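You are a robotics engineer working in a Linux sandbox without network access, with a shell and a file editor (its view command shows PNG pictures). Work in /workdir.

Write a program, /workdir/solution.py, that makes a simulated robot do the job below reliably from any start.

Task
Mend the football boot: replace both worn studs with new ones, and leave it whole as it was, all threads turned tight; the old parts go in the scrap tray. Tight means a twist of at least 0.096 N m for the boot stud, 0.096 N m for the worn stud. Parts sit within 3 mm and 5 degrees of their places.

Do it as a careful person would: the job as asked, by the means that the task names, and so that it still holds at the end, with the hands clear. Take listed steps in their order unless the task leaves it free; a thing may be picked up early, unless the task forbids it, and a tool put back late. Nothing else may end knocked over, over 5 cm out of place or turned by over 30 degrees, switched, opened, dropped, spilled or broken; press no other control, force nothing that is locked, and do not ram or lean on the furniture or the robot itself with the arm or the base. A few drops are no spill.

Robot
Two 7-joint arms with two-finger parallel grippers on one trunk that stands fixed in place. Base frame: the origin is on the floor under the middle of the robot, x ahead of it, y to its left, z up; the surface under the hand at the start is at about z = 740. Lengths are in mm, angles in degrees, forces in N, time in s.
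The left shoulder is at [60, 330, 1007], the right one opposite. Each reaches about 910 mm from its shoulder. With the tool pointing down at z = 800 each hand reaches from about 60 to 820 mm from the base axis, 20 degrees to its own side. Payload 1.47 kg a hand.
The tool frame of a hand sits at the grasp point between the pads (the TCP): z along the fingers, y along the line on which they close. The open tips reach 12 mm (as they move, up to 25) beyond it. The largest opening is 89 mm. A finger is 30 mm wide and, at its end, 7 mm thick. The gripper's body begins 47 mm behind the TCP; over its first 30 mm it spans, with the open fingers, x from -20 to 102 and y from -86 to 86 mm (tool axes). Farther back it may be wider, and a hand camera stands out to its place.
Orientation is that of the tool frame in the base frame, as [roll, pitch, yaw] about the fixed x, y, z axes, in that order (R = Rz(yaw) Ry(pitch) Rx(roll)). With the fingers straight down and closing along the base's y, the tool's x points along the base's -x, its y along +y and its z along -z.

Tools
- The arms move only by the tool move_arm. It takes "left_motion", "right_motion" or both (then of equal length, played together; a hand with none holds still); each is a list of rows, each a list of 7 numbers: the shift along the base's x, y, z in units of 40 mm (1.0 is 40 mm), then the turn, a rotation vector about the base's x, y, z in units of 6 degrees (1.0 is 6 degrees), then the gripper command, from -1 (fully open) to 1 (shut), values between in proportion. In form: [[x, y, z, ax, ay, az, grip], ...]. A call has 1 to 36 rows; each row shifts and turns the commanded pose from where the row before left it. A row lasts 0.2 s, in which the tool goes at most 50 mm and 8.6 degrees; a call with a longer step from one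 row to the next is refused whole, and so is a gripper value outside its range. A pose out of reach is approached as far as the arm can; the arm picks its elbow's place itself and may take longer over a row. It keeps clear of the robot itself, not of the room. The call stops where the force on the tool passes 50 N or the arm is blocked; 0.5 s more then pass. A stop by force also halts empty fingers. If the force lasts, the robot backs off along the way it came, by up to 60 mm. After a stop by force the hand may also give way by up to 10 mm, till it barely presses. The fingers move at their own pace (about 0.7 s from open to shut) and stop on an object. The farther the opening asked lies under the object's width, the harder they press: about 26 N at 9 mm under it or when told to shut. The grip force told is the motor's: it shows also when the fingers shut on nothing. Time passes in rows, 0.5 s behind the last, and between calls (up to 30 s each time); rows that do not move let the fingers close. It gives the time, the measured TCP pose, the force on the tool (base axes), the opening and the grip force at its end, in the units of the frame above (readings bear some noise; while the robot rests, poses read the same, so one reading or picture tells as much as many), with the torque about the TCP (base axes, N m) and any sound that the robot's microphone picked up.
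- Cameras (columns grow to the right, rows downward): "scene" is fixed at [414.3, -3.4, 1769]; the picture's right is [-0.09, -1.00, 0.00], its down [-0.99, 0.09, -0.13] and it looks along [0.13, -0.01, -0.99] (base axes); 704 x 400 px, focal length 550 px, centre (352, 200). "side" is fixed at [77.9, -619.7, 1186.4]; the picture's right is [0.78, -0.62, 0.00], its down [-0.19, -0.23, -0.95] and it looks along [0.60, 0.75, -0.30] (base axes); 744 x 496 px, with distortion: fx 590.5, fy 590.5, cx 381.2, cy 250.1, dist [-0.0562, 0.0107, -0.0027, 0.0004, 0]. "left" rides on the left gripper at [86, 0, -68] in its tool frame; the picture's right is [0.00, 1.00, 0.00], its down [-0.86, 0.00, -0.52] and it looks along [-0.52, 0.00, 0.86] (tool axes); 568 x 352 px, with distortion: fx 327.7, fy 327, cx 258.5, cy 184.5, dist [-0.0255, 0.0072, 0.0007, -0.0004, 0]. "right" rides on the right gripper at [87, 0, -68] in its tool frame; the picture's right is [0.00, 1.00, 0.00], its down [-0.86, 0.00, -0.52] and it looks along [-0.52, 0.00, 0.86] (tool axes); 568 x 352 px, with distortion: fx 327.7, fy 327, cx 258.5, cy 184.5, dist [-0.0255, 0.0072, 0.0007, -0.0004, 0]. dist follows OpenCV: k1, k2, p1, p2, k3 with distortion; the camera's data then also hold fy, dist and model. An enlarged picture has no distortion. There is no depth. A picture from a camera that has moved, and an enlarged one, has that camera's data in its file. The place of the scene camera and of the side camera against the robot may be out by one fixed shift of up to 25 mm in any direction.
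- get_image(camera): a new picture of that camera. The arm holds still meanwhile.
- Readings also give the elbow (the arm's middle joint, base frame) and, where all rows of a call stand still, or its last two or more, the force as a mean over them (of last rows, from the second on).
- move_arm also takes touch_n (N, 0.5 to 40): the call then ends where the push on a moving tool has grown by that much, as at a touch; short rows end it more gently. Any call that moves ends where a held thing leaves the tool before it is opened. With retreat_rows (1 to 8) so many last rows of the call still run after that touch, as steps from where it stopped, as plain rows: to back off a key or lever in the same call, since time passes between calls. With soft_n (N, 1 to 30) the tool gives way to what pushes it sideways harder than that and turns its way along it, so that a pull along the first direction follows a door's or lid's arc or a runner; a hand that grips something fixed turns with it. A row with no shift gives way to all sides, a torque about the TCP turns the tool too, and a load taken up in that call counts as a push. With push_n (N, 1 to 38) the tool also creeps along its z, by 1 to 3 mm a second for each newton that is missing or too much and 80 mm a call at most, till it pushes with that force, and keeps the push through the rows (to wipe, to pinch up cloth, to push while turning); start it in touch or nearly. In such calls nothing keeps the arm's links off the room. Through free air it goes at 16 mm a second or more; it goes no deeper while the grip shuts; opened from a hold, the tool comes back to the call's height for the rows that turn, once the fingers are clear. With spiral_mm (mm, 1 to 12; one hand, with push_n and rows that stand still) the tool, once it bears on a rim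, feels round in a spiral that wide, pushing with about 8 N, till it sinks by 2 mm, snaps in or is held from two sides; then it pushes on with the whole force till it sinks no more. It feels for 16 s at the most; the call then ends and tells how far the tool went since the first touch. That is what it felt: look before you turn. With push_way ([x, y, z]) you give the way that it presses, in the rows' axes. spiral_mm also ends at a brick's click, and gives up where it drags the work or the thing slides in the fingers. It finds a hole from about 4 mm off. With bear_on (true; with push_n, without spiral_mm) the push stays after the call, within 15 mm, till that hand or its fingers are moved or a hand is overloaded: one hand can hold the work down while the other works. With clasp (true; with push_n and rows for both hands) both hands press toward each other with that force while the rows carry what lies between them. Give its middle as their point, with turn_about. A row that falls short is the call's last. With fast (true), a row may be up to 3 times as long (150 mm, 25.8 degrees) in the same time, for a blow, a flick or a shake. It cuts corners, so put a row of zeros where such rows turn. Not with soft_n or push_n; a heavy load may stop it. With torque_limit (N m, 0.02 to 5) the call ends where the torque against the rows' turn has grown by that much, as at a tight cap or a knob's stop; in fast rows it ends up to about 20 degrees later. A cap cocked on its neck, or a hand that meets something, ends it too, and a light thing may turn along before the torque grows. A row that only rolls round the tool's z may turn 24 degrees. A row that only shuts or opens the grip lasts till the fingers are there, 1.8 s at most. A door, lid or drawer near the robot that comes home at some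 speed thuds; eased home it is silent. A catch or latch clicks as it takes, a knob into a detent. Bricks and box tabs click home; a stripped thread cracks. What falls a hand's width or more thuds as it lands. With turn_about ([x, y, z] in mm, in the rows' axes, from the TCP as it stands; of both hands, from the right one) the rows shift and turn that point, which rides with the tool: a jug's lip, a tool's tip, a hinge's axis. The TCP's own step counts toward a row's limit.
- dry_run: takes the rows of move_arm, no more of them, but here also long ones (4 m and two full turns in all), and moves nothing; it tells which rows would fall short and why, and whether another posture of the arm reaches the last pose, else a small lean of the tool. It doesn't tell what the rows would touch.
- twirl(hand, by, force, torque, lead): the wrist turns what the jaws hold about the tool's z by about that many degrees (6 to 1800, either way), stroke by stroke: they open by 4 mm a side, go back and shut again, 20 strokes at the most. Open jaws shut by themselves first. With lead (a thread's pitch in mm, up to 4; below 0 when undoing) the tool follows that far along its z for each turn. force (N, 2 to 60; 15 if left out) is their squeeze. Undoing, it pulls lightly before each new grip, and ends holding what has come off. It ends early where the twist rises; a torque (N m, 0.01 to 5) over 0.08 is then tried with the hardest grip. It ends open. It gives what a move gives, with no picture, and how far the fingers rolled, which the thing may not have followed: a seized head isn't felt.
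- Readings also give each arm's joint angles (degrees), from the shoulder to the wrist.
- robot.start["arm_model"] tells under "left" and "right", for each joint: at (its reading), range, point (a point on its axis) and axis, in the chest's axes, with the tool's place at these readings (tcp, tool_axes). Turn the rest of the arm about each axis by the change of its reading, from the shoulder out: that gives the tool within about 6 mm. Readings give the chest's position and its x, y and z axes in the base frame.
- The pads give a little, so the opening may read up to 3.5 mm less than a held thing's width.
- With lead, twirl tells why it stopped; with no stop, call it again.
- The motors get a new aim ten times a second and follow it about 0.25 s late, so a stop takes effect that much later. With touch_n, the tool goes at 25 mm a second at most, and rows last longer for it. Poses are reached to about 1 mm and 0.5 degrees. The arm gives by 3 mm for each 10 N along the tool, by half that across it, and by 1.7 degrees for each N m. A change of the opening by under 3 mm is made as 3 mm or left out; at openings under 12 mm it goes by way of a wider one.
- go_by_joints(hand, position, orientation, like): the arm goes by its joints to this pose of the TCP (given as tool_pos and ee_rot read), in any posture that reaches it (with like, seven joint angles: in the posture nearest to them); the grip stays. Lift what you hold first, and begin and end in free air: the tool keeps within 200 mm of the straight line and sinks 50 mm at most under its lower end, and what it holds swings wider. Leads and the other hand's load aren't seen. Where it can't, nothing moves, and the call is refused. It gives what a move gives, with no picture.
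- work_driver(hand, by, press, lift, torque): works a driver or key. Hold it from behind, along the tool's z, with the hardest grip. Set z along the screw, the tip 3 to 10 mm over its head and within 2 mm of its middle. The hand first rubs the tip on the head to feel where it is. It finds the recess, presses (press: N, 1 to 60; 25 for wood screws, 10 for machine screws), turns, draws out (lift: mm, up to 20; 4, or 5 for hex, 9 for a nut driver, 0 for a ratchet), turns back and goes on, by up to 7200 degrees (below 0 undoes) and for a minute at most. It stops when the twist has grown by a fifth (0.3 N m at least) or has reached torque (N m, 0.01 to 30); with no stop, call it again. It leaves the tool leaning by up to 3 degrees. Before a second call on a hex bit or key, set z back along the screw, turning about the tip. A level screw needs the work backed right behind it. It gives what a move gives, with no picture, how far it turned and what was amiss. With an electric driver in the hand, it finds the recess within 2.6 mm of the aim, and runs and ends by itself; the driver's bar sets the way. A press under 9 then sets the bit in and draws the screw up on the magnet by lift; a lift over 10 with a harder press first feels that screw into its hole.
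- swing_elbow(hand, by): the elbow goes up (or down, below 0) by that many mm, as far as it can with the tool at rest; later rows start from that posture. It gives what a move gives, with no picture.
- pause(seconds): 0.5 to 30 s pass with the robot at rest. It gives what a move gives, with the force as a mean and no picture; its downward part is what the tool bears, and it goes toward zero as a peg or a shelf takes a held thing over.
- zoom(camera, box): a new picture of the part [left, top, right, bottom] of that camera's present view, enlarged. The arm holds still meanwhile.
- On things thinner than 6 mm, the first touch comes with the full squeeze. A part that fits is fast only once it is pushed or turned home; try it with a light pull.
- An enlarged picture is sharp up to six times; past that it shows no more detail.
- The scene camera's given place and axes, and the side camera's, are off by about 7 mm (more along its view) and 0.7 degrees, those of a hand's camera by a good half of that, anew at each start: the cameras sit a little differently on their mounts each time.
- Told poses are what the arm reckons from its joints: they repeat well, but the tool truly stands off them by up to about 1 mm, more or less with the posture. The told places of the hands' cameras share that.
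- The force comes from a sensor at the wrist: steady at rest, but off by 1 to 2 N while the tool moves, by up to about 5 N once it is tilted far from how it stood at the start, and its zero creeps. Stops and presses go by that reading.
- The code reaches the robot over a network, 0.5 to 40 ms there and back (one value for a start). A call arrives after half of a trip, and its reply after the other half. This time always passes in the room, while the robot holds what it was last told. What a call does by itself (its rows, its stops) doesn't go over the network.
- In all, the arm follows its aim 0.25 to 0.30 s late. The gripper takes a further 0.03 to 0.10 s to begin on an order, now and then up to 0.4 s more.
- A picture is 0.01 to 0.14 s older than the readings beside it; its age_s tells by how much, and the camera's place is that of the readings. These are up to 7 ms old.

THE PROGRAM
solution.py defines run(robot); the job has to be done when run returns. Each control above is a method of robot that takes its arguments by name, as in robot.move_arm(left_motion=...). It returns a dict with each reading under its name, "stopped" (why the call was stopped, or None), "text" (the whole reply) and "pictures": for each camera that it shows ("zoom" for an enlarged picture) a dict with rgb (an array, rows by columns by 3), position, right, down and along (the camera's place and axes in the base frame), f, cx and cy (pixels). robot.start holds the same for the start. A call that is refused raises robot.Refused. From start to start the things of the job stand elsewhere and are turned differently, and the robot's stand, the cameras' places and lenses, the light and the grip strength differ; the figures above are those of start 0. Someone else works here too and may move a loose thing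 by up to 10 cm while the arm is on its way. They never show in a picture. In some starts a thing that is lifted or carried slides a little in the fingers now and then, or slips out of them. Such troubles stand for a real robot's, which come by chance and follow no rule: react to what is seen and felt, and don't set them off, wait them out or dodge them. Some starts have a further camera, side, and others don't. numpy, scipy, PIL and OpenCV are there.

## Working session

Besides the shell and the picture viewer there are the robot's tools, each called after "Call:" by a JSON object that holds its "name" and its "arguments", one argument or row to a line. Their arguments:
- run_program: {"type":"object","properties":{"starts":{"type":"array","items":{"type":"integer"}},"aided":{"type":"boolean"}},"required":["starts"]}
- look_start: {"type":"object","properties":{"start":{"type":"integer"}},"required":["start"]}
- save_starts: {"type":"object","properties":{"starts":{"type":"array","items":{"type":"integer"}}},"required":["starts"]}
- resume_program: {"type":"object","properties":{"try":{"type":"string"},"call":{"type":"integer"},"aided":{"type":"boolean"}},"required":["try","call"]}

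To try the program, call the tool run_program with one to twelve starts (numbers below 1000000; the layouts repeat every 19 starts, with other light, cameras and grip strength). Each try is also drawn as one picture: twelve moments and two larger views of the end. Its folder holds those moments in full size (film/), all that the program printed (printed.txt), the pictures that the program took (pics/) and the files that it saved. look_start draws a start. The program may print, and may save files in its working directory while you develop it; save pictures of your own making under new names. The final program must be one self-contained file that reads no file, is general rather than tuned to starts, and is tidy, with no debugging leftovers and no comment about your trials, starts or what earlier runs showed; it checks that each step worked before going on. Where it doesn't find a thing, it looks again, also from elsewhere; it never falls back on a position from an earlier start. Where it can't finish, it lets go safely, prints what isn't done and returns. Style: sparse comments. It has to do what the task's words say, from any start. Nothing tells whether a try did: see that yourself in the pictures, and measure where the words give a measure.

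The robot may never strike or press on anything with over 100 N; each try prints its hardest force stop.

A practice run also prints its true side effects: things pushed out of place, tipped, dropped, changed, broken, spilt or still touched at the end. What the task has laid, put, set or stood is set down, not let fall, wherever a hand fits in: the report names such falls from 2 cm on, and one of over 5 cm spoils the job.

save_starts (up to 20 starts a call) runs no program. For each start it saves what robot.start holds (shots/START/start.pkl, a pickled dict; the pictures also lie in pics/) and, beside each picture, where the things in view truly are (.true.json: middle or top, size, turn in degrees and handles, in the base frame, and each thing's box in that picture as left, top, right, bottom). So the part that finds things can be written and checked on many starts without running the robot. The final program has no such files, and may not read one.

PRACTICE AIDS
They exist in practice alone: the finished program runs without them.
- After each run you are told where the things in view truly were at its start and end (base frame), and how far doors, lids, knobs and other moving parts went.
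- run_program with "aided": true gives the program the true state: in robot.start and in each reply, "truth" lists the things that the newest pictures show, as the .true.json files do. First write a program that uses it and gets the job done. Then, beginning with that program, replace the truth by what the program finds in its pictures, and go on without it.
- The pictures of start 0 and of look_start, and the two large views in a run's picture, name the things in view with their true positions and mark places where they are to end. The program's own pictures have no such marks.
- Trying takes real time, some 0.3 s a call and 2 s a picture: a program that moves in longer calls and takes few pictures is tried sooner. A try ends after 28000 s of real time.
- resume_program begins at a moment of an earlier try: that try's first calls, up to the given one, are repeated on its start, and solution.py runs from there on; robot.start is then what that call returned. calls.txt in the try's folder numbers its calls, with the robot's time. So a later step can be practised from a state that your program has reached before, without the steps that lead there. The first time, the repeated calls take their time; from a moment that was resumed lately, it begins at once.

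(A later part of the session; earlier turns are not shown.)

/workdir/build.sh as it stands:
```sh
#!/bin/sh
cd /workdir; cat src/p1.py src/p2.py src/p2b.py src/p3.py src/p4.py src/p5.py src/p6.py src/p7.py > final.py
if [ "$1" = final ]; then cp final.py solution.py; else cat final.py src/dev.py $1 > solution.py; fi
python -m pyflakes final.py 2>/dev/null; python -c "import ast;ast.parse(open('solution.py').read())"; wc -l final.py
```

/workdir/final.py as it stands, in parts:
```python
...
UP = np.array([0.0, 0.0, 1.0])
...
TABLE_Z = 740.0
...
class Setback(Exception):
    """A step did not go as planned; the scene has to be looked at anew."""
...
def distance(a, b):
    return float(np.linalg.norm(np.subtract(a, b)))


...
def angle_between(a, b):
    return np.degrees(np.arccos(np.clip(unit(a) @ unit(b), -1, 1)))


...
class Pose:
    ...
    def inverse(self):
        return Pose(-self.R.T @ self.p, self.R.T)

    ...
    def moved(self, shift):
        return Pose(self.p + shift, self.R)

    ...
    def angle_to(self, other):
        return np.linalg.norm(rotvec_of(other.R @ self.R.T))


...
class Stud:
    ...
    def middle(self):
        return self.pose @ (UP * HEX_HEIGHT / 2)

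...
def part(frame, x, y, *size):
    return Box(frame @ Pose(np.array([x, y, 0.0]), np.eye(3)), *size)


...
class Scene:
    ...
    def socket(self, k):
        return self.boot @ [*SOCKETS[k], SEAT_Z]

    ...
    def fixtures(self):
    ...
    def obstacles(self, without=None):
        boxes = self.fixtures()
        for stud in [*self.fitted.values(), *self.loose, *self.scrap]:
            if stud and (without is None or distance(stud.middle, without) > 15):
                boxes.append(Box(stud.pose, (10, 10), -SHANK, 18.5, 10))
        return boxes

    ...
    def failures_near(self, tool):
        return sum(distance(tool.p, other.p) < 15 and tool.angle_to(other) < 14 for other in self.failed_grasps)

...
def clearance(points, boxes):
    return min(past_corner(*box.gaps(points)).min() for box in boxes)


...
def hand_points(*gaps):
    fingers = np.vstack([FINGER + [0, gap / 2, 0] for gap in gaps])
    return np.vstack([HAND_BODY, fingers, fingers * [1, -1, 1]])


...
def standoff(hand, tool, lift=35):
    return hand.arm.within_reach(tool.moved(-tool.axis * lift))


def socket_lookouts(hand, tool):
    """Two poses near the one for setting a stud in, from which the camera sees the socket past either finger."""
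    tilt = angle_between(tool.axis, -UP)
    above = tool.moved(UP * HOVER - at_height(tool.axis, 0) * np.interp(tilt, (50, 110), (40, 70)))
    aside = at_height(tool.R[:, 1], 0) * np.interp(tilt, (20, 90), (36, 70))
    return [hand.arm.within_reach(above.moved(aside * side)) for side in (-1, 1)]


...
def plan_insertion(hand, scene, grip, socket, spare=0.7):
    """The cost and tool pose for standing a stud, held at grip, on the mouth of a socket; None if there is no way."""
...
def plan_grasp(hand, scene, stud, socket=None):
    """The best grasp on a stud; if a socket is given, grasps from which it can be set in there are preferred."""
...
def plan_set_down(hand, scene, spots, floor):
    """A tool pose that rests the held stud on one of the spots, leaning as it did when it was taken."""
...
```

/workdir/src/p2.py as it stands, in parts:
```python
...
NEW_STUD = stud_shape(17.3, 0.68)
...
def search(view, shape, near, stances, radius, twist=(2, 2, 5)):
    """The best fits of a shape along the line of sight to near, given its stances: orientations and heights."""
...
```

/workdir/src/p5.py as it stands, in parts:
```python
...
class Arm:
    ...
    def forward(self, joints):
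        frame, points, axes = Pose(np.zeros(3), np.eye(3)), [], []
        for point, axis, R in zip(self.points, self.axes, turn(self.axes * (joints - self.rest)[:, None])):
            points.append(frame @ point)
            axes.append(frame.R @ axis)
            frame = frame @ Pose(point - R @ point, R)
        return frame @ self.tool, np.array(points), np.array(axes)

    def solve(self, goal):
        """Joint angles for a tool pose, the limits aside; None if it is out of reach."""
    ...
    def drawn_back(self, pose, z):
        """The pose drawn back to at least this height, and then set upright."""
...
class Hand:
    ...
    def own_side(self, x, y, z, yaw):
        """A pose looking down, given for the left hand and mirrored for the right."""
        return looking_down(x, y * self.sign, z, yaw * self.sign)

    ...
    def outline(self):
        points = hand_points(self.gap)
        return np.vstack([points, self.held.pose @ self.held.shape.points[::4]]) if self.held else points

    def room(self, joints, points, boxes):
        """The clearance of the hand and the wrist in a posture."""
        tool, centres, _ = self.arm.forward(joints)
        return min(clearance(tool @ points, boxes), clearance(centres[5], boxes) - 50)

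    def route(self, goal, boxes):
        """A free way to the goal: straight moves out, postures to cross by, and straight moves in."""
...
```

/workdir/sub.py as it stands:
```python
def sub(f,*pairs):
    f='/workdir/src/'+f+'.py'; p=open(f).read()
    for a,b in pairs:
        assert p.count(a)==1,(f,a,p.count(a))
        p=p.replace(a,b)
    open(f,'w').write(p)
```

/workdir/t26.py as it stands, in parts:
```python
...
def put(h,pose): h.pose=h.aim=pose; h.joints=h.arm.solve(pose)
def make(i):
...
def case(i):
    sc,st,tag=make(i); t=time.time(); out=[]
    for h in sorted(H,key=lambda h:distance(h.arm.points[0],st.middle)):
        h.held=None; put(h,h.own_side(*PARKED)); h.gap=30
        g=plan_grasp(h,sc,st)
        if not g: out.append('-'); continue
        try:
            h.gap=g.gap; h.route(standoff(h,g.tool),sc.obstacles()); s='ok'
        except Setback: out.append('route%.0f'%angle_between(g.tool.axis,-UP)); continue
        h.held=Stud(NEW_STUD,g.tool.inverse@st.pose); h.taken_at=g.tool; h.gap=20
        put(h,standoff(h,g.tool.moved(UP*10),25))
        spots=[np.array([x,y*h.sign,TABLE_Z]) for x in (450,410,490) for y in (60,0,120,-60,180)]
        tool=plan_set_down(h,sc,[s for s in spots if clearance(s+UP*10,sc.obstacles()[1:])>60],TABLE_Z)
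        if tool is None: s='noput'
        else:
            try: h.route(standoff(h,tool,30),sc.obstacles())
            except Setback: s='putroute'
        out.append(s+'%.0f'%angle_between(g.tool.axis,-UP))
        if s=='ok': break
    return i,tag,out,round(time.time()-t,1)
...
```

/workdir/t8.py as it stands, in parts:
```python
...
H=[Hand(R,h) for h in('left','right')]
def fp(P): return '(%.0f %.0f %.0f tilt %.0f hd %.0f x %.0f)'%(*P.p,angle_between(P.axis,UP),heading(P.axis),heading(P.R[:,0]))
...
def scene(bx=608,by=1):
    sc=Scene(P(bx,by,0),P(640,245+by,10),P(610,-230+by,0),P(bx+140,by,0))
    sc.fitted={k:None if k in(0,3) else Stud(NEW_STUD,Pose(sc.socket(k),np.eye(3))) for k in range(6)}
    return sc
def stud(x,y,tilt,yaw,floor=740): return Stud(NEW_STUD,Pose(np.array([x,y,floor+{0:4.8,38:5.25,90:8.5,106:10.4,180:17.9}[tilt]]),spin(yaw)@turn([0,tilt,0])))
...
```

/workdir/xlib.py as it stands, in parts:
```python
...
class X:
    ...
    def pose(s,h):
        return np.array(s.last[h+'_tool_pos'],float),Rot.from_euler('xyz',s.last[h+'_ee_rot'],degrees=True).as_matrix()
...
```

```bash
cd /workdir && python - <<'E'
from sub import sub
sub('p5',("""# ---------------------------------------------------------------- arms and hands

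""","""# ---------------------------------------------------------------- arms and hands

# Places for the left hand (x, y, z, heading of the view); the right hand's are mirrored.
PARKED = (470, 290, 1090, 20)
LOOKOUTS = [(450, 170, 1100, 0), (620, 270, 1000, -90), (580, 170, 1050, 180), (560, 230, 1050, 60),
            (640, 120, 1050, -60)]


"""),
("""    def note(self, reply):
""","""    @cached_property
    def other_hand(self):
        \"\"\"The space that the other hand takes up while it is parked.\"\"\"
        x, y, z, yaw = PARKED
        return part(self.own_side(x, -y, z, -yaw), 27, 0, (98, 78), -400, 40, 40)

    def note(self, reply):
"""),
("""        tool, centres, _ = self.arm.forward(joints)
        return min(""","""        tool, centres, _ = self.arm.forward(joints)
        boxes = [*boxes, self.other_hand]
        return min("""))
sub('p7',("""# Places to look from, for the left hand (x, y, z, heading of the view); the right hand's are mirrored.
LOOKOUTS = [(450, 170, 1100, 0), (620, 270, 1000, -90), (580, 170, 1050, 180), (560, 230, 1050, 60),
            (640, 120, 1050, -60)]
PARKED = (470, 290, 1090, 20)
""",""),("PATIENCE = 10","PATIENCE = 16"),
("above, self.last_grasp = standoff(hand, grasp.tool), grasp.tool","above, self.last_grasp = standoff(hand, grasp.tool), (hand.side, grasp.tool)"),
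("for tool in self.scene.failed_grasps)","for _, tool in self.scene.failed_grasps)"))
sub('p4',("""    def failures_near(self, tool):
        return sum(distance(tool.p, other.p) < 15 and tool.angle_to(other) < 14 for other in self.failed_grasps)
""","""    def failures_near(self, side, tool):
        \"\"\"How often a like grasp has failed; any failure of the same hand at that place counts half.\"\"\"
        return sum((tool.angle_to(failed) < 14) + 0.5 * (side == by)
                   for by, failed in self.failed_grasps if distance(tool.p, failed.p) < 22)
"""))
sub('p6',("2 * scene.failures_near(tool)","2 * scene.failures_near(hand.side, tool)"),("3 * scene.failures_near(tool)","3 * scene.failures_near(hand.side, tool)"))
sub('dev',("(Pose,Stud,Scene,Hand,Arm,Job)","(Pose,Stud,Scene,Hand,Arm,Job,Box)"))
E
./build.sh; cat t8.py | head -30; cat > t29.py <<'E'
from t24 import *
import re,glob
rows=[]
for f in sorted(glob.glob('runs/02[3589]_*/log.txt')):
    ctx=''
    for l in open(f):
        m=re.search(r'\] > (\w+)',l)
        if m: ctx=m.group(1)
        m=re.search(r'(move_|go_by|twirl) ([lr]) (\[.*?\]).* q (\[.*?\])',l)
        if not m: continue
        h=H[m.group(2)=='r']; p=eval(m.group(3))
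        if p[1]*h.sign>0: continue
        q=np.array(eval(m.group(4)),float); tool,c,_=h.arm.forward(q)
        rows.append((min(clearance(tool@hand_points(30),[h.other_hand]),clearance(c[5],[h.other_hand])-50),f[5:17],ctx,h.side,p,fp(tool),'meet' in l))
seen=set()
for r in sorted(rows,key=lambda r:r[0]):
    if r[0]<25 and (r[1:4],r[6]) not in seen: seen.add((r[1:4],r[6])); print('%.0f'%r[0],*r[1:])
E
python t29.py
```

```text
1554 final.py
import pickle,json,glob,time,sys,cProfile,pstats
exec(open('final.py').read())
class R: start=pickle.load(open('shots/0/start.pkl','rb'))
H=[Hand(R,h) for h in('left','right')]
def fp(P): return '(%.0f %.0f %.0f tilt %.0f hd %.0f x %.0f)'%(*P.p,angle_between(P.axis,UP),heading(P.axis),heading(P.R[:,0]))
P=lambda x,y,a:Pose(np.array([x,y,0.]),spin(a))
def scene(bx=608,by=1):
    sc=Scene(P(bx,by,0),P(640,245+by,10),P(610,-230+by,0),P(bx+140,by,0))
    sc.fitted={k:None if k in(0,3) else Stud(NEW_STUD,Pose(sc.socket(k),np.eye(3))) for k in range(6)}
    return sc
def stud(x,y,tilt,yaw,floor=740): return Stud(NEW_STUD,Pose(np.array([x,y,floor+{0:4.8,38:5.25,90:8.5,106:10.4,180:17.9}[tilt]]),spin(yaw)@turn([0,tilt,0])))
def show(h,sc,st,k):
    t=time.time(); g=plan_grasp(h,sc,st,sc.socket(k))
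    print(fp(st.pose),h.side[0],k,g and '%s gap %.0f cost %.1f fits %s grip %s'%(fp(g.tool),g.gap,g.cost,g.fits,fp(g.tool.inverse@st.pose)),'%.1fs'%(time.time()-t))
if __name__=='__main__':
    sc=scene()
    pr=cProfile.Profile(); pr.enable()
    show(H[1],sc,stud(331,-243,90,30),0); show(H[0],sc,stud(700,-330,90,30),0); show(H[1],sc,stud(450,-60,38,30),3);show(H[1],sc,stud(450,-60,90,-90),3)
    pr.disable(); pstats.Stats(pr).sort_stats('cumtime').print_stats(14)
    print(H[1].arm.limits, H[1].arm.solve(looking_down(331,-243,770,0)))
-73 029_start92/ pick_loose left [500.9, -218.0, 830.5] (499 -222 834 tilt 178 hd 7 x 26) True
-67 028_start85/ pick_loose left [460.4, -208.0, 830.4] (462 -212 838 tilt 179 hd -62 x 35) False
-63 029_start92/ pick_loose left [498.8, -219.6, 829.7] (504 -216 834 tilt 179 hd 37 x 27) False
-60 028_start85/ insert left [485.3, -195.5, 830.2] (485 -192 828 tilt 167 hd 38 x 35) False
-59 025_start77/ insert left [484.8, -201.4, 830.4] (479 -206 829 tilt 180 hd -33 x 31) False
-55 025_start71/ pick_loose left [505.3, -216.5, 831.5] (498 -222 834 tilt 179 hd -137 x 172) False
-50 023_start52/ insert left [503.4, -214.5, 829.1] (505 -215 829 tilt 180 hd 22 x 172) False
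-49 025_start71/ insert left [503.5, -213.4, 830.0] (504 -214 833 tilt 180 hd 23 x 172) False
-49 025_start77/ pick_loose left [484.3, -199.7, 829.7] (488 -198 829 tilt 180 hd -32 x 32) False
-45 023_start52/ pick_loose left [503.7, -215.0, 801.3] (504 -215 805 tilt 180 hd 14 x 172) False
-37 023_start55/ pick_loose left [426.8, -175.5, 996.4] (427 -179 1003 tilt 179 hd -83 x 173) False
-32 023_start55/ set_down left [536.3, -182.9, 828.9] (533 -192 837 tilt 153 hd -9 x 172) False
-32 029_start93/ set_down left [540.5, -185.2, 829.0] (532 -189 824 tilt 157 hd -7 x 173) False
-31 025_start74/ pick_loose left [488.1, -177.7, 996.4] (491 -173 990 tilt 162 hd -4 x 174) False
-28 025_start74/ set_down left [545.9, -183.0, 829.2] (546 -182 831 tilt 162 hd -5 x 174) False
-27 029_start94/ confirm left [377.2, -155.6, 1016.1] (375 -154 1012 tilt 179 hd 93 x -158) False
-27 029_start94/ pick_loose left [377.4, -155.2, 1015.9] (375 -154 1012 tilt 179 hd 93 x -158) False
-22 029_start93/ pick_loose left [537.1, -181.3, 830.7] (538 -176 823 tilt 157 hd -6 x 172) False
-9 023_start53/ insert right [497.0, 195.3, 940.2] (494 196 940 tilt 96 hd 14 x 19) False
-9 023_start63/ set_down right [437.9, 9.5, 830.6] (437 15 835 tilt 133 hd -79 x -81) False
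-9 025_start74/ insert right [421.5, 130.2, 995.8] (420 132 999 tilt 180 hd -37 x 15) False
-8 023_start65/ pick_loose left [512.2, -166.0, 788.2] (507 -164 783 tilt 179 hd 119 x -179) False
-8 028_start84/ pick_loose left [511.7, -165.3, 768.0] (513 -171 775 tilt 179 hd -43 x -179) False
-7 025_start72/ insert right [494.6, 193.3, 941.6] (492 194 944 tilt 96 hd 15 x 12) False
-3 023_start65/ insert left [511.4, -165.7, 830.2] (511 -165 832 tilt 180 hd -118 x -179) False
-3 028_start84/ insert left [510.9, -165.3, 830.0] (511 -165 832 tilt 180 hd -118 x -179) False
-3 029_start91/ insert right [496.1, 196.7, 942.2] (503 191 941 tilt 96 hd 14 x 13) False
-2 023_start55/ insert right [414.8, 124.2, 996.3] (415 124 998 tilt 180 hd -7 x 14) False
11 028_start82/ insert right [538.4, 157.7, 996.7] (541 156 1000 tilt 177 hd 41 x -10) False
14 029_start90/ insert right [496.4, 132.3, 997.4] (498 134 1003 tilt 179 hd 18 x 13) False
19 028_start83/ insert right [534.9, 197.5, 935.5] (527 208 943 tilt 74 hd 14 x -164) False
19 029_start95/ insert right [500.1, 167.8, 935.0] (498 166 938 tilt 77 hd -0 x 178) False
22 028_start84/ insert right [499.6, 125.4, 996.4] (499 127 997 tilt 180 hd 82 x 16) False
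22 025_start66/ insert right [499.0, 167.2, 933.8] (498 171 940 tilt 74 hd 1 x -180) False
23 025_start76/ move_over right [570.1, 97.6, 995.6] (575 97 1004 tilt 177 hd -29 x 119) False
24 023_start64/ insert right [533.2, 192.1, 933.8] (534 194 942 tilt 73 hd 16 x -159) False
```

```bash
cd /workdir && cat > t30.py <<'E'
from t24 import *
import re,glob
rows=[]
for f in sorted(glob.glob('runs/02[3589]_*/log.txt')):
    for l in open(f):
        m=re.search(r'\] > (\w+)',l)
        if m: ctx=m.group(1)
        m=re.search(r'(move_|go_by|twirl) ([lr]) (\[.*?\]).* q (\[.*?\])',l)
        if not m: continue
        h=H[m.group(2)=='r']; p=eval(m.group(3))
        if p[1]*h.sign>0: continue
        q=np.array(eval(m.group(4)),float); tool,c,_=h.arm.forward(q); rows.append((h,tool@hand_points(30),c[5],'meet' in l,ctx))
x,y,z,yaw=PARKED
for args in [(27,0,(98,78),-400,40,40),(20,0,(75,60),-400,20,40),(15,0,(65,55),-400,10,45),(0,0,(60,60),-400,20,60),(10,0,(60,50),-400,0,50)]:
    v=collections.defaultdict(list)
    for h,pts,c,meet,ctx in rows:
        b=[part(h.own_side(x,-y,z,-yaw),*args)]
        v['meet' if meet else h.side].append(min(clearance(pts,b),clearance(c,b)-50))
    print(args,{k:np.sort(a)[:4].round().tolist() for k,a in v.items()})
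E
python t30.py
```

```text
(27, 0, (98, 78), -400, 40, 40) {'right': [-9.0, -9.0, -9.0, -7.0], 'left': [-67.0, -63.0, -61.0, -60.0], 'meet': [-73.0, -71.0, -62.0]}
(20, 0, (75, 60), -400, 20, 40) {'right': [14.0, 17.0, 17.0, 17.0], 'left': [-49.0, -45.0, -43.0, -41.0], 'meet': [-53.0, -51.0, -42.0]}
(15, 0, (65, 55), -400, 10, 45) {'right': [26.0, 31.0, 31.0, 32.0], 'left': [-44.0, -40.0, -36.0, -33.0], 'meet': [-43.0, -41.0, -32.0]}
(0, 0, (60, 60), -400, 20, 60) {'right': [27.0, 30.0, 35.0, 35.0], 'left': [-44.0, -36.0, -36.0, -34.0], 'meet': [-53.0, -51.0, -42.0]}
(10, 0, (60, 50), -400, 0, 50) {'right': [40.0, 40.0, 43.0, 45.0], 'left': [-37.0, -33.0, -29.0, -24.0], 'meet': [-33.0, -32.0, -24.0]}
```

```bash
cd /workdir && sed -i 's/^for args in .*/for args in [(25,0,(85,60),-400,20,60),(30,0,(90,60),-400,20,60),(30,0,(85,55),-400,20,55)]:/' t30.py && python t30.py
```

```text
(25, 0, (85, 60), -400, 20, 60) {'right': [15.0, 17.0, 17.0, 18.0], 'left': [-49.0, -44.0, -43.0, -41.0], 'meet': [-53.0, -51.0, -42.0]}
(30, 0, (90, 60), -400, 20, 60) {'right': [13.0, 13.0, 16.0, 16.0], 'left': [-49.0, -44.0, -43.0, -41.0], 'meet': [-53.0, -51.0, -42.0]}
(30, 0, (85, 55), -400, 20, 55) {'right': [17.0, 18.0, 20.0, 20.0], 'left': [-44.0, -39.0, -39.0, -37.0], 'meet': [-50.0, -49.0, -42.0]}
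```

```bash
cd /workdir && python - <<'E'
from sub import sub
sub('p5',("27, 0, (98, 78), -400, 40, 40)","25, 0, (80, 55), -400, 20, 55)"),
("""            needed = min(15, min(clearance(pose @ points, boxes) for pose in out + back_in) - 1)
""","""            needed = min(16, *(clearance(pose @ points, boxes) for pose in out + back_in),
                         *(self.room(joints, points, boxes) for _, joints in stops)) - 1
"""))
sub('p6',("""    depths, least = ((4.5,), 2) if rise > 0.93 else ((7, 4.5), 3) if rise > 0.5 else ((7,), 3)
""","""    depths, least = ((4.5,), 2) if rise > 0.93 else ((7, 4.5), 3) if rise > 0.5 else ((7,), 3)
    crossing = max(0, -stud.middle[1] * hand.sign - 120) / 40
"""),("cost = extra + abs(lean) / 15","cost = extra + crossing + abs(lean) / 15"))
E
./build.sh; cat > t31.py <<'E'
from t26 import *
def make2(i):
    rng=np.random.default_rng(i); bx=rng.choice([608,658]); by=rng.choice([-99,-49,1,51]); sc=scene(bx,by); sc.card=P(bx+rng.uniform(110,160),by+rng.uniform(-110,120),rng.uniform(-8,8))
    sc.block=P(bx+rng.uniform(-10,18),by-rng.uniform(228,260),rng.uniform(-14,14)); sc.tray=P(bx+rng.uniform(-25,65),by+rng.uniform(208,295),rng.uniform(-30,26))
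    while 1:
        x,y=rng.uniform(340,bx+40),rng.uniform(-330,-60) if i%4 else rng.uniform(60,300)
        st=stud(x,y,rng.choice([0,38,90,106,106]),rng.uniform(0,360),740)
        if clearance(st.pose@NEW_STUD.points,sc.fixtures()[1:])>15: return sc,st,(round(x),round(y),int(angle_between(st.pose.axis,UP)),int(bx),int(by))
def case(i):
    sc,st,tag=make2(i); out=[]; k=0 if i%2 else 3
    for attempt in range(4):
        opts=[]
        for h in H:
            h.held=None; put(h,h.own_side(*PARKED)); h.gap=30
            g=plan_grasp(h,sc,st,sc.socket(k))
            if g: opts.append((g.cost,h,g))
        if not opts: out.append('-'); break
        _,h,g=min(opts,key=lambda o:o[0]); s=h.side[0]+('F' if g.fits else 'n')
        try: h.gap=g.gap; h.route(standoff(h,g.tool),sc.obstacles())
        except Setback: out.append('route'+s); sc.failed_grasps.append((h.side,g.tool)); continue
        h.held=Stud(NEW_STUD,g.tool.inverse@st.pose); h.taken_at=g.tool; h.gap=20
        put(h,standoff(h,g.tool.moved(UP*10),25))
        plan=plan_insertion(h,sc,h.held.pose,sc.socket(k))
        if plan: goal=sorted(socket_lookouts(h,plan[1]),key=lambda p:distance(p.p,h.pose.p))[0]
        else:
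            spots=[np.array([x,y*h.sign,TABLE_Z]) for x in (450,410,490) for y in (60,0,120,-60,180)]
            tool=plan_set_down(h,sc,[s for s in spots if clearance(s+UP*10,sc.obstacles()[1:])>60],TABLE_Z)
            if tool is None: out.append('noput'+s); break
            goal=standoff(h,tool,30)
        try: h.route(goal,sc.obstacles()); out.append('ok'+s)
        except Setback: out.append('putroute'+s)
        break
    return i,tag,out
if __name__=='__main__':
    with mp.Pool(2) as p: res=p.map(case,eval(sys.argv[1]),1)
    print(collections.Counter(o for r in res for o in r[2])); print(*[r for r in res if not r[2][0].startswith('ok')],sep='\n')
E
time timeout 570 python t31.py 'range(200)'
```

```text
1556 final.py
real	9m30.011s
user	0m0.523s
sys	0m0.097s
```

```bash
cd /workdir && pkill -f t31.py; export OMP_NUM_THREADS=1 OPENBLAS_NUM_THREADS=1; time python t31.py 'range(12)'; (nohup python t31.py 'range(12,212)' > /tmp/t31.out 2>&1 &)
```

```text
Counter({'okrF': 7, 'okrn': 3, 'okln': 2})

real	1m7.184s
user	1m49.567s
sys	0m0.103s
```

```bash
for i in $(seq 55); do pgrep -f t31.py >/dev/null || break; sleep 10; done; cat /tmp/t31.out
```

```text
(no output)
```

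```bash
for i in $(seq 57); do pgrep -f "python t31.py" >/dev/null || break; sleep 10; done; cat /tmp/t31.out; ps aux | grep t31 | head -4 | cut -c1-150
```

```text
agent    10268  0.0  0.0   1368   320 ?        R    12:02   0:00 grep t31
```

```bash
for i in $(seq 57); do [ -s /tmp/t31.out ] && break; sleep 10; done; cat /tmp/t31.out
```

```text
Counter({'okrF': 101, 'okln': 34, 'okrn': 32, 'oklF': 30, 'putroutelF': 2, 'putroutern': 1})
(65, (437, -323, 37, 608, -99), ['putroutelF'])
(127, (668, -282, 89, 658, -99), ['putroutern'])
(207, (491, -172, 38, 608, -49), ['putroutelF'])
```

```bash
cd /workdir && cat > t32.py <<'E'
from t31 import *
import t31
_r=Hand.route
def route(h,goal,boxes):
    try: return _r(h,goal,boxes)
    except Setback:
        points=h.outline(); print('from',fp(h.pose),'to',fp(goal))
        for z in (830,931,996,1056):
            out,back_in=(h.arm.drawn_back(p,max(z,996) if p.is_level else z) for p in (h.pose,goal))
            if not all(out+back_in): print(z,'reach',[p and fp(p) for p in out+back_in]); continue
            stops=[h.arm.solve(p) for p in (out[1],back_in[1])]
            path=np.linspace(*stops,12); track=np.array([h.arm.forward(q)[0].p for q in path])
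            print(z,[fp(p) for p in (out[1],back_in[1])],'clear',[round(clearance(p@points,boxes)) for p in out+back_in],[q.round().astype(int).tolist() for q in stops],'room',[round(h.room(q,points,boxes)) for q in path],'other',[round(h.room(q,points,[])) for q in path],'sag %.0f'%(track[:,2].min()-min(track[0,2],track[-1,2])))
        raise
Hand.route=route
for i in eval(sys.argv[1]): print(case(i))
E
python t32.py '[65,127,207]'
```

```text
from (416 -323 800 tilt 144 hd -1 x 179) to (558 -27 948 tilt 178 hd -30 x -30)
830 ['(351 -321 830 tilt 180 hd -3 x 179)', '(558 -27 948 tilt 178 hd -30 x -30)'] clear [59, 62, 33, 33] [[66, 64, 0, 41, 0, 75, -115], [36, 27, 0, 84, 0, 67, 6]] room [-29, -50, -55, -53, -54, -19, 6, 22, 12, 22, 27, 33] other [-29, -50, -55, -53, -54, -19, 6, 22, 57, 95, 130, 165] sag 0
931 ['(278 -319 931 tilt 180 hd -3 x 179)', '(558 -27 948 tilt 178 hd -30 x -30)'] clear [160, 163, 33, 33] [[71, 50, 0, 49, 0, 81, -110], [36, 27, 0, 84, 0, 67, 6]] room [44, 14, -27, -54, -52, -38, -10, -7, 28, 33, 36, 33] other [44, 14, -27, -54, -52, -38, -10, -7, 28, 82, 126, 165] sag 0
996 ['(230 -318 996 tilt 180 hd -3 x 179)', '(557 -26 996 tilt 178 hd -30 x -30)'] clear [225, 228, 75, 75] [[75, 47, 0, 43, 0, 90, -106], [36, 26, 0, 78, 0, 74, 6]] room [85, 46, 4, -38, -46, -52, -55, -35, 11, 72, 78, 75] other [85, 46, 4, -38, -46, -52, -55, -35, 11, 73, 121, 159] sag 0
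1056 ['(186 -316 1056 tilt 177 hd -79 x 179)', '(555 -25 1056 tilt 178 hd -30 x -30)'] clear [285, 287, 129, 129] [[79, 42, 0, 43, 0, 92, -102], [36, 26, 0, 67, 0, 84, 6]] room [128, 85, 41, -3, -39, -48, -53, -48, 2, 66, 119, 129] other [128, 85, 41, -3, -39, -48, -53, -48, 2, 66, 119, 159] sag 0
(65, (437, -323, 37, 608, -99), ['putroutelF'])
from (679 -287 803 tilt 156 hd 154 x 154) to (454 -47 799 tilt 156 hd -106 x -106)
830 ['(717 -305 830 tilt 180 hd -23 x 154)', '(466 -4 830 tilt 180 hd 78 x -106)'] clear [17, 10, 59, 58] [[2, 45, 0, 74, 0, 61, -152], [39, 20, 0, 116, 0, 45, 145]] room [10, -5, -15, -17, -18, -24, -17, -1, -4, 14, 57, 58] other [514, 460, 422, 393, 373, 346, 315, 271, 239, 219, 200, 167] sag 0
931 reach [None, '(757 -325 931 tilt 179 hd 0 x 154)', '(470 10 931 tilt 156 hd -106 x -106)', '(478 39 931 tilt 180 hd 78 x -106)']
996 reach [None, '(779 -337 996 tilt 170 hd -1 x 154)', '(478 37 996 tilt 156 hd -106 x -106)', '(486 67 996 tilt 180 hd 78 x -106)']
1056 reach [None, None, '(483 61 1057 tilt 161 hd -97 x -107)', '(493 92 1056 tilt 180 hd 78 x -106)']
(127, (668, -282, 89, 658, -99), ['putroutern'])
from (480 -174 804 tilt 177 hd -167 x -167) to (640 38 952 tilt 141 hd -128 x -140)
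830 ['(481 -174 830 tilt 177 hd -167 x -167)', '(669 76 952 tilt 180 hd 46 x -137)'] clear [30, 30, 11, 28] [[49, 46, 0, 72, 3, 63, -119], [23, 41, 0, 60, 0, 78, -114]] room [3, 17, 10, -10, -18, -30, -19, -8, 3, 3, 5, 28] other [3, 26, 50, 76, 103, 123, 137, 155, 177, 200, 225, 252] sag 0
931 ['(487 -173 931 tilt 177 hd -167 x -167)', '(669 76 952 tilt 180 hd 46 x -137)'] clear [61, 61, 11, 28] [[49, 43, 0, 61, 3, 78, -118], [23, 41, 0, 60, 0, 78, -114]] room [2, 27, 26, 9, -1, 4, 12, 29, 19, 13, 15, 28] other [2, 27, 41, 58, 78, 101, 124, 148, 173, 199, 225, 252] sag 0
996 ['(490 -172 996 tilt 177 hd -167 x -167)', '(691 104 996 tilt 180 hd 46 x -137)'] clear [95, 95, 58, 84] [[48, 46, 0, 45, 3, 90, -118], [20, 48, 0, 42, 0, 90, -117]] room [2, 18, 36, 58, 55, 60, 68, 65, 61, 60, 67, 84] other [2, 18, 36, 60, 86, 113, 140, 168, 197, 226, 256, 286] sag -0
1056 reach ['(492 -170 1056 tilt 176 hd -95 x -167)', '(492 -170 1056 tilt 176 hd -95 x -167)', None, '(718 144 1056 tilt 172 hd -16 x -137)']
(207, (491, -172, 38, 608, -49), ['putroutelF'])
```

```bash
cd /workdir && python - <<'E'
from sub import sub
sub('p5',("""    @cached_property
    def other_hand(self):
        \"\"\"The space that the other hand takes up while it is parked.\"\"\"
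        x, y, z, yaw = PARKED
        return part(self.own_side(x, -y, z, -yaw), 25, 0, (80, 55), -400, 20, 55)
""","""    def other_hand(self, margin=0):
        \"\"\"The space that the other hand takes up while it is parked.\"\"\"
        x, y, z, yaw = PARKED
        return part(self.own_side(x, -y, z, -yaw), 25, 0, (65 + margin, 40 + margin), -400, 5 + margin, 40 + margin)
"""),
("""        boxes = [*boxes, self.other_hand]
""",""),
("""    def route(self, goal, boxes):
        \"\"\"A free way to the goal: straight moves out, postures to cross by, and straight moves in.\"\"\"
        points = self.outline()
""","""    def route(self, goal, scene):
        \"\"\"A free way to the goal, or None: straight moves out, postures to cross by, and straight moves in.\"\"\"
        points, boxes = self.outline(), [*scene.obstacles(), self.other_hand()]
"""),
("""                return out, stops[1:], back_in[0]
        raise Setback(f"the {self.side} hand has no free way")
""","""                return out, stops[1:], (back_in[0], goal)
        return None
"""),
("""        out, stops, above = self.route(goal, scene.obstacles())
""","""        way = self.route(goal, scene)
        if way is None:
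            self.follow(self.route(self.own_side(*PARKED), scene))
        self.follow(way or self.route(goal, scene))

    def follow(self, way):
        if way is None:
            raise Setback(f"the {self.side} hand has no free way")
        out, stops, (above, goal) = way
"""))
sub('p6',("hand.room(joints, points, boxes) >= needed","hand.room(joints, points, [*boxes, hand.other_hand(15)]) >= needed"),
("hand.sign - 120) / 40","hand.sign - 120) / 15"))
E
./build.sh; cat > t33.py <<'E'
from t31 import *
def go(h,goal,sc):
    if h.route(goal,sc): put(h,goal); return ''
    if not h.route(h.own_side(*PARKED),sc): return 'STUCK'
    put(h,h.own_side(*PARKED))
    if h.route(goal,sc): put(h,goal); return 'via'
    return 'NOWAY'
def case(i):
    sc,st,tag=make2(i) if i>=0 else make(-i); out=[]; k=0 if i%2 else 3
    for attempt in range(5):
        opts=[]
        for h in H:
            h.held=None; put(h,h.own_side(*PARKED)); h.gap=30
            g=plan_grasp(h,sc,st,sc.socket(k) if i>=0 else None)
            if g: opts.append((g.cost,h,g))
        if not opts: out.append('-'); break
        _,h,g=min(opts,key=lambda o:o[0]); s=h.side[0]+('F' if g.fits else 'n'); h.gap=g.gap
        if not h.route(standoff(h,g.tool),sc): out.append('route'+s); sc.failed_grasps.append((h.side,g.tool)); continue
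        h.held=Stud(NEW_STUD,g.tool.inverse@st.pose); h.taken_at=g.tool; h.gap=20
        put(h,standoff(h,g.tool.moved(UP*10),25))
        if not h.route(h.own_side(*PARKED),sc): s+='nopark'
        plan=plan_insertion(h,sc,h.held.pose,sc.socket(k))
        if plan: goal=sorted(socket_lookouts(h,plan[1]),key=lambda p:distance(p.p,h.pose.p))[0]
        else:
            spots=[np.array([x,y*h.sign,TABLE_Z]) for x in (450,410,490) for y in (60,0,120,-60,180)]
            tool=plan_set_down(h,sc,[s for s in spots if clearance(s+UP*10,sc.obstacles()[1:])>60],TABLE_Z)
            if tool is None: out.append('noput'+s); break
            goal=standoff(h,tool,30)
        out.append((go(h,goal,sc) or 'ok')+s); break
    return i,tag,out
if __name__=='__main__':
    with mp.Pool(2) as p: res=p.map(case,eval(sys.argv[1]),1)
    print(collections.Counter(o for r in res for o in r[2])); print(*[r for r in res if len(res)<12 or not r[2][0].startswith('ok') or 'nopark' in r[2][-1]],sep='\n')
E
time python t33.py '[65,127,207,-99,-68,-138,-220,-100,-279,-193]'; (nohup python t33.py '[*range(-200,0),*range(300,420)]' > /tmp/t33.out 2>&1 &)
```

```text
1562 final.py
Counter({'okrn': 7, 'viarn': 1, 'oklF': 1, 'okln': 1})
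(65, (437, -323, 37, 608, -99), ['okrn'])
(127, (668, -282, 89, 658, -99), ['viarn'])
(207, (491, -172, 38, 608, -49), ['oklF'])
(-99, (48, -160, 740, 106, 658, 1), ['okrn'])
(-68, (46, -154, 740, 106, 608, -49), ['okrn'])
(-138, (-49, -148, 740, 38, 658, 1), ['okrn'])
(-220, (-57, -148, 740, 38, 658, 51), ['okrn'])
(-100, (57, -135, 740, 90, 658, 51), ['okrn'])
(-279, (51, -131, 740, 106, 658, -99), ['okrn'])
(-193, (41, 168, 740, 106, 658, 1), ['okln'])
real	0m31.878s
user	0m59.346s
sys	0m0.095s
```

```bash
for i in $(seq 57); do [ -s /tmp/t33.out ] && break; sleep 10; done; cat /tmp/t33.out
```

```text
(no output)
```

```bash
for i in $(seq 57); do [ -s /tmp/t33.out ] && break; sleep 10; done; cat /tmp/t33.out
```

```text
Counter({'okrn': 127, 'okln': 109, 'okrF': 54, 'oklF': 20, '-': 10, 'routelF': 4})
(-196, (48, 219, 744, 90, 608, 51), ['-'])
(-191, (-27, 159, 740, 0, 608, 51), ['-'])
(-184, (-29, 192, 744, 90, 608, -99), ['-'])
(-164, (2, 175, 744, 0, 658, -99), ['-'])
(-113, (30, 199, 744, 38, 608, -99), ['-'])
(-101, (-30, 310, 744, 90, 608, 51), ['-'])
(-74, (-5, 315, 744, 90, 608, 51), ['-'])
(-67, (55, 147, 740, 106, 658, -49), ['-'])
(-54, (-29, 143, 740, 106, 608, -99), ['-'])
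(-10, (-12, 170, 740, 106, 658, 51), ['-'])
(409, (557, -203, 38, 608, -49), ['routelF', 'routelF', 'routelF', 'routelF', 'okrn'])
```

```bash
cd /workdir && ./build.sh && awk 'length>120{print FNR": "length}' final.py; grep -n "route(\|failed_grasps\|last_grasp\|failures_near" final.py
```

```text
1562 final.py
550:    failed_grasps: list = field(default_factory=list)
600:    def failures_near(self, side, tool):
603:                   for by, failed in self.failed_grasps if distance(tool.p, failed.p) < 22)
812:    def route(self, goal, scene):
846:        way = self.route(goal, scene)
848:            self.follow(self.route(self.own_side(*PARKED), scene))
849:        self.follow(way or self.route(goal, scene))
991:            cost += min(tool.angle_to(hand.pose), 120) / 120 + 2 * scene.failures_near(hand.side, tool)
1036:            cost = round(tool.angle_to(upright)) + 3 * scene.failures_near(hand.side, tool)
1072:        self.last_grasp = None
1271:            above, self.last_grasp = standoff(hand, grasp.tool), (hand.side, grasp.tool)
1482:            misses = sum(distance(tool.p, stud.middle) < 40 for _, tool in self.scene.failed_grasps)
1531:            patience, self.last_grasp = patience - 1, None
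1543:                self.scene.failed_grasps += [self.last_grasp] if self.last_grasp else []
```

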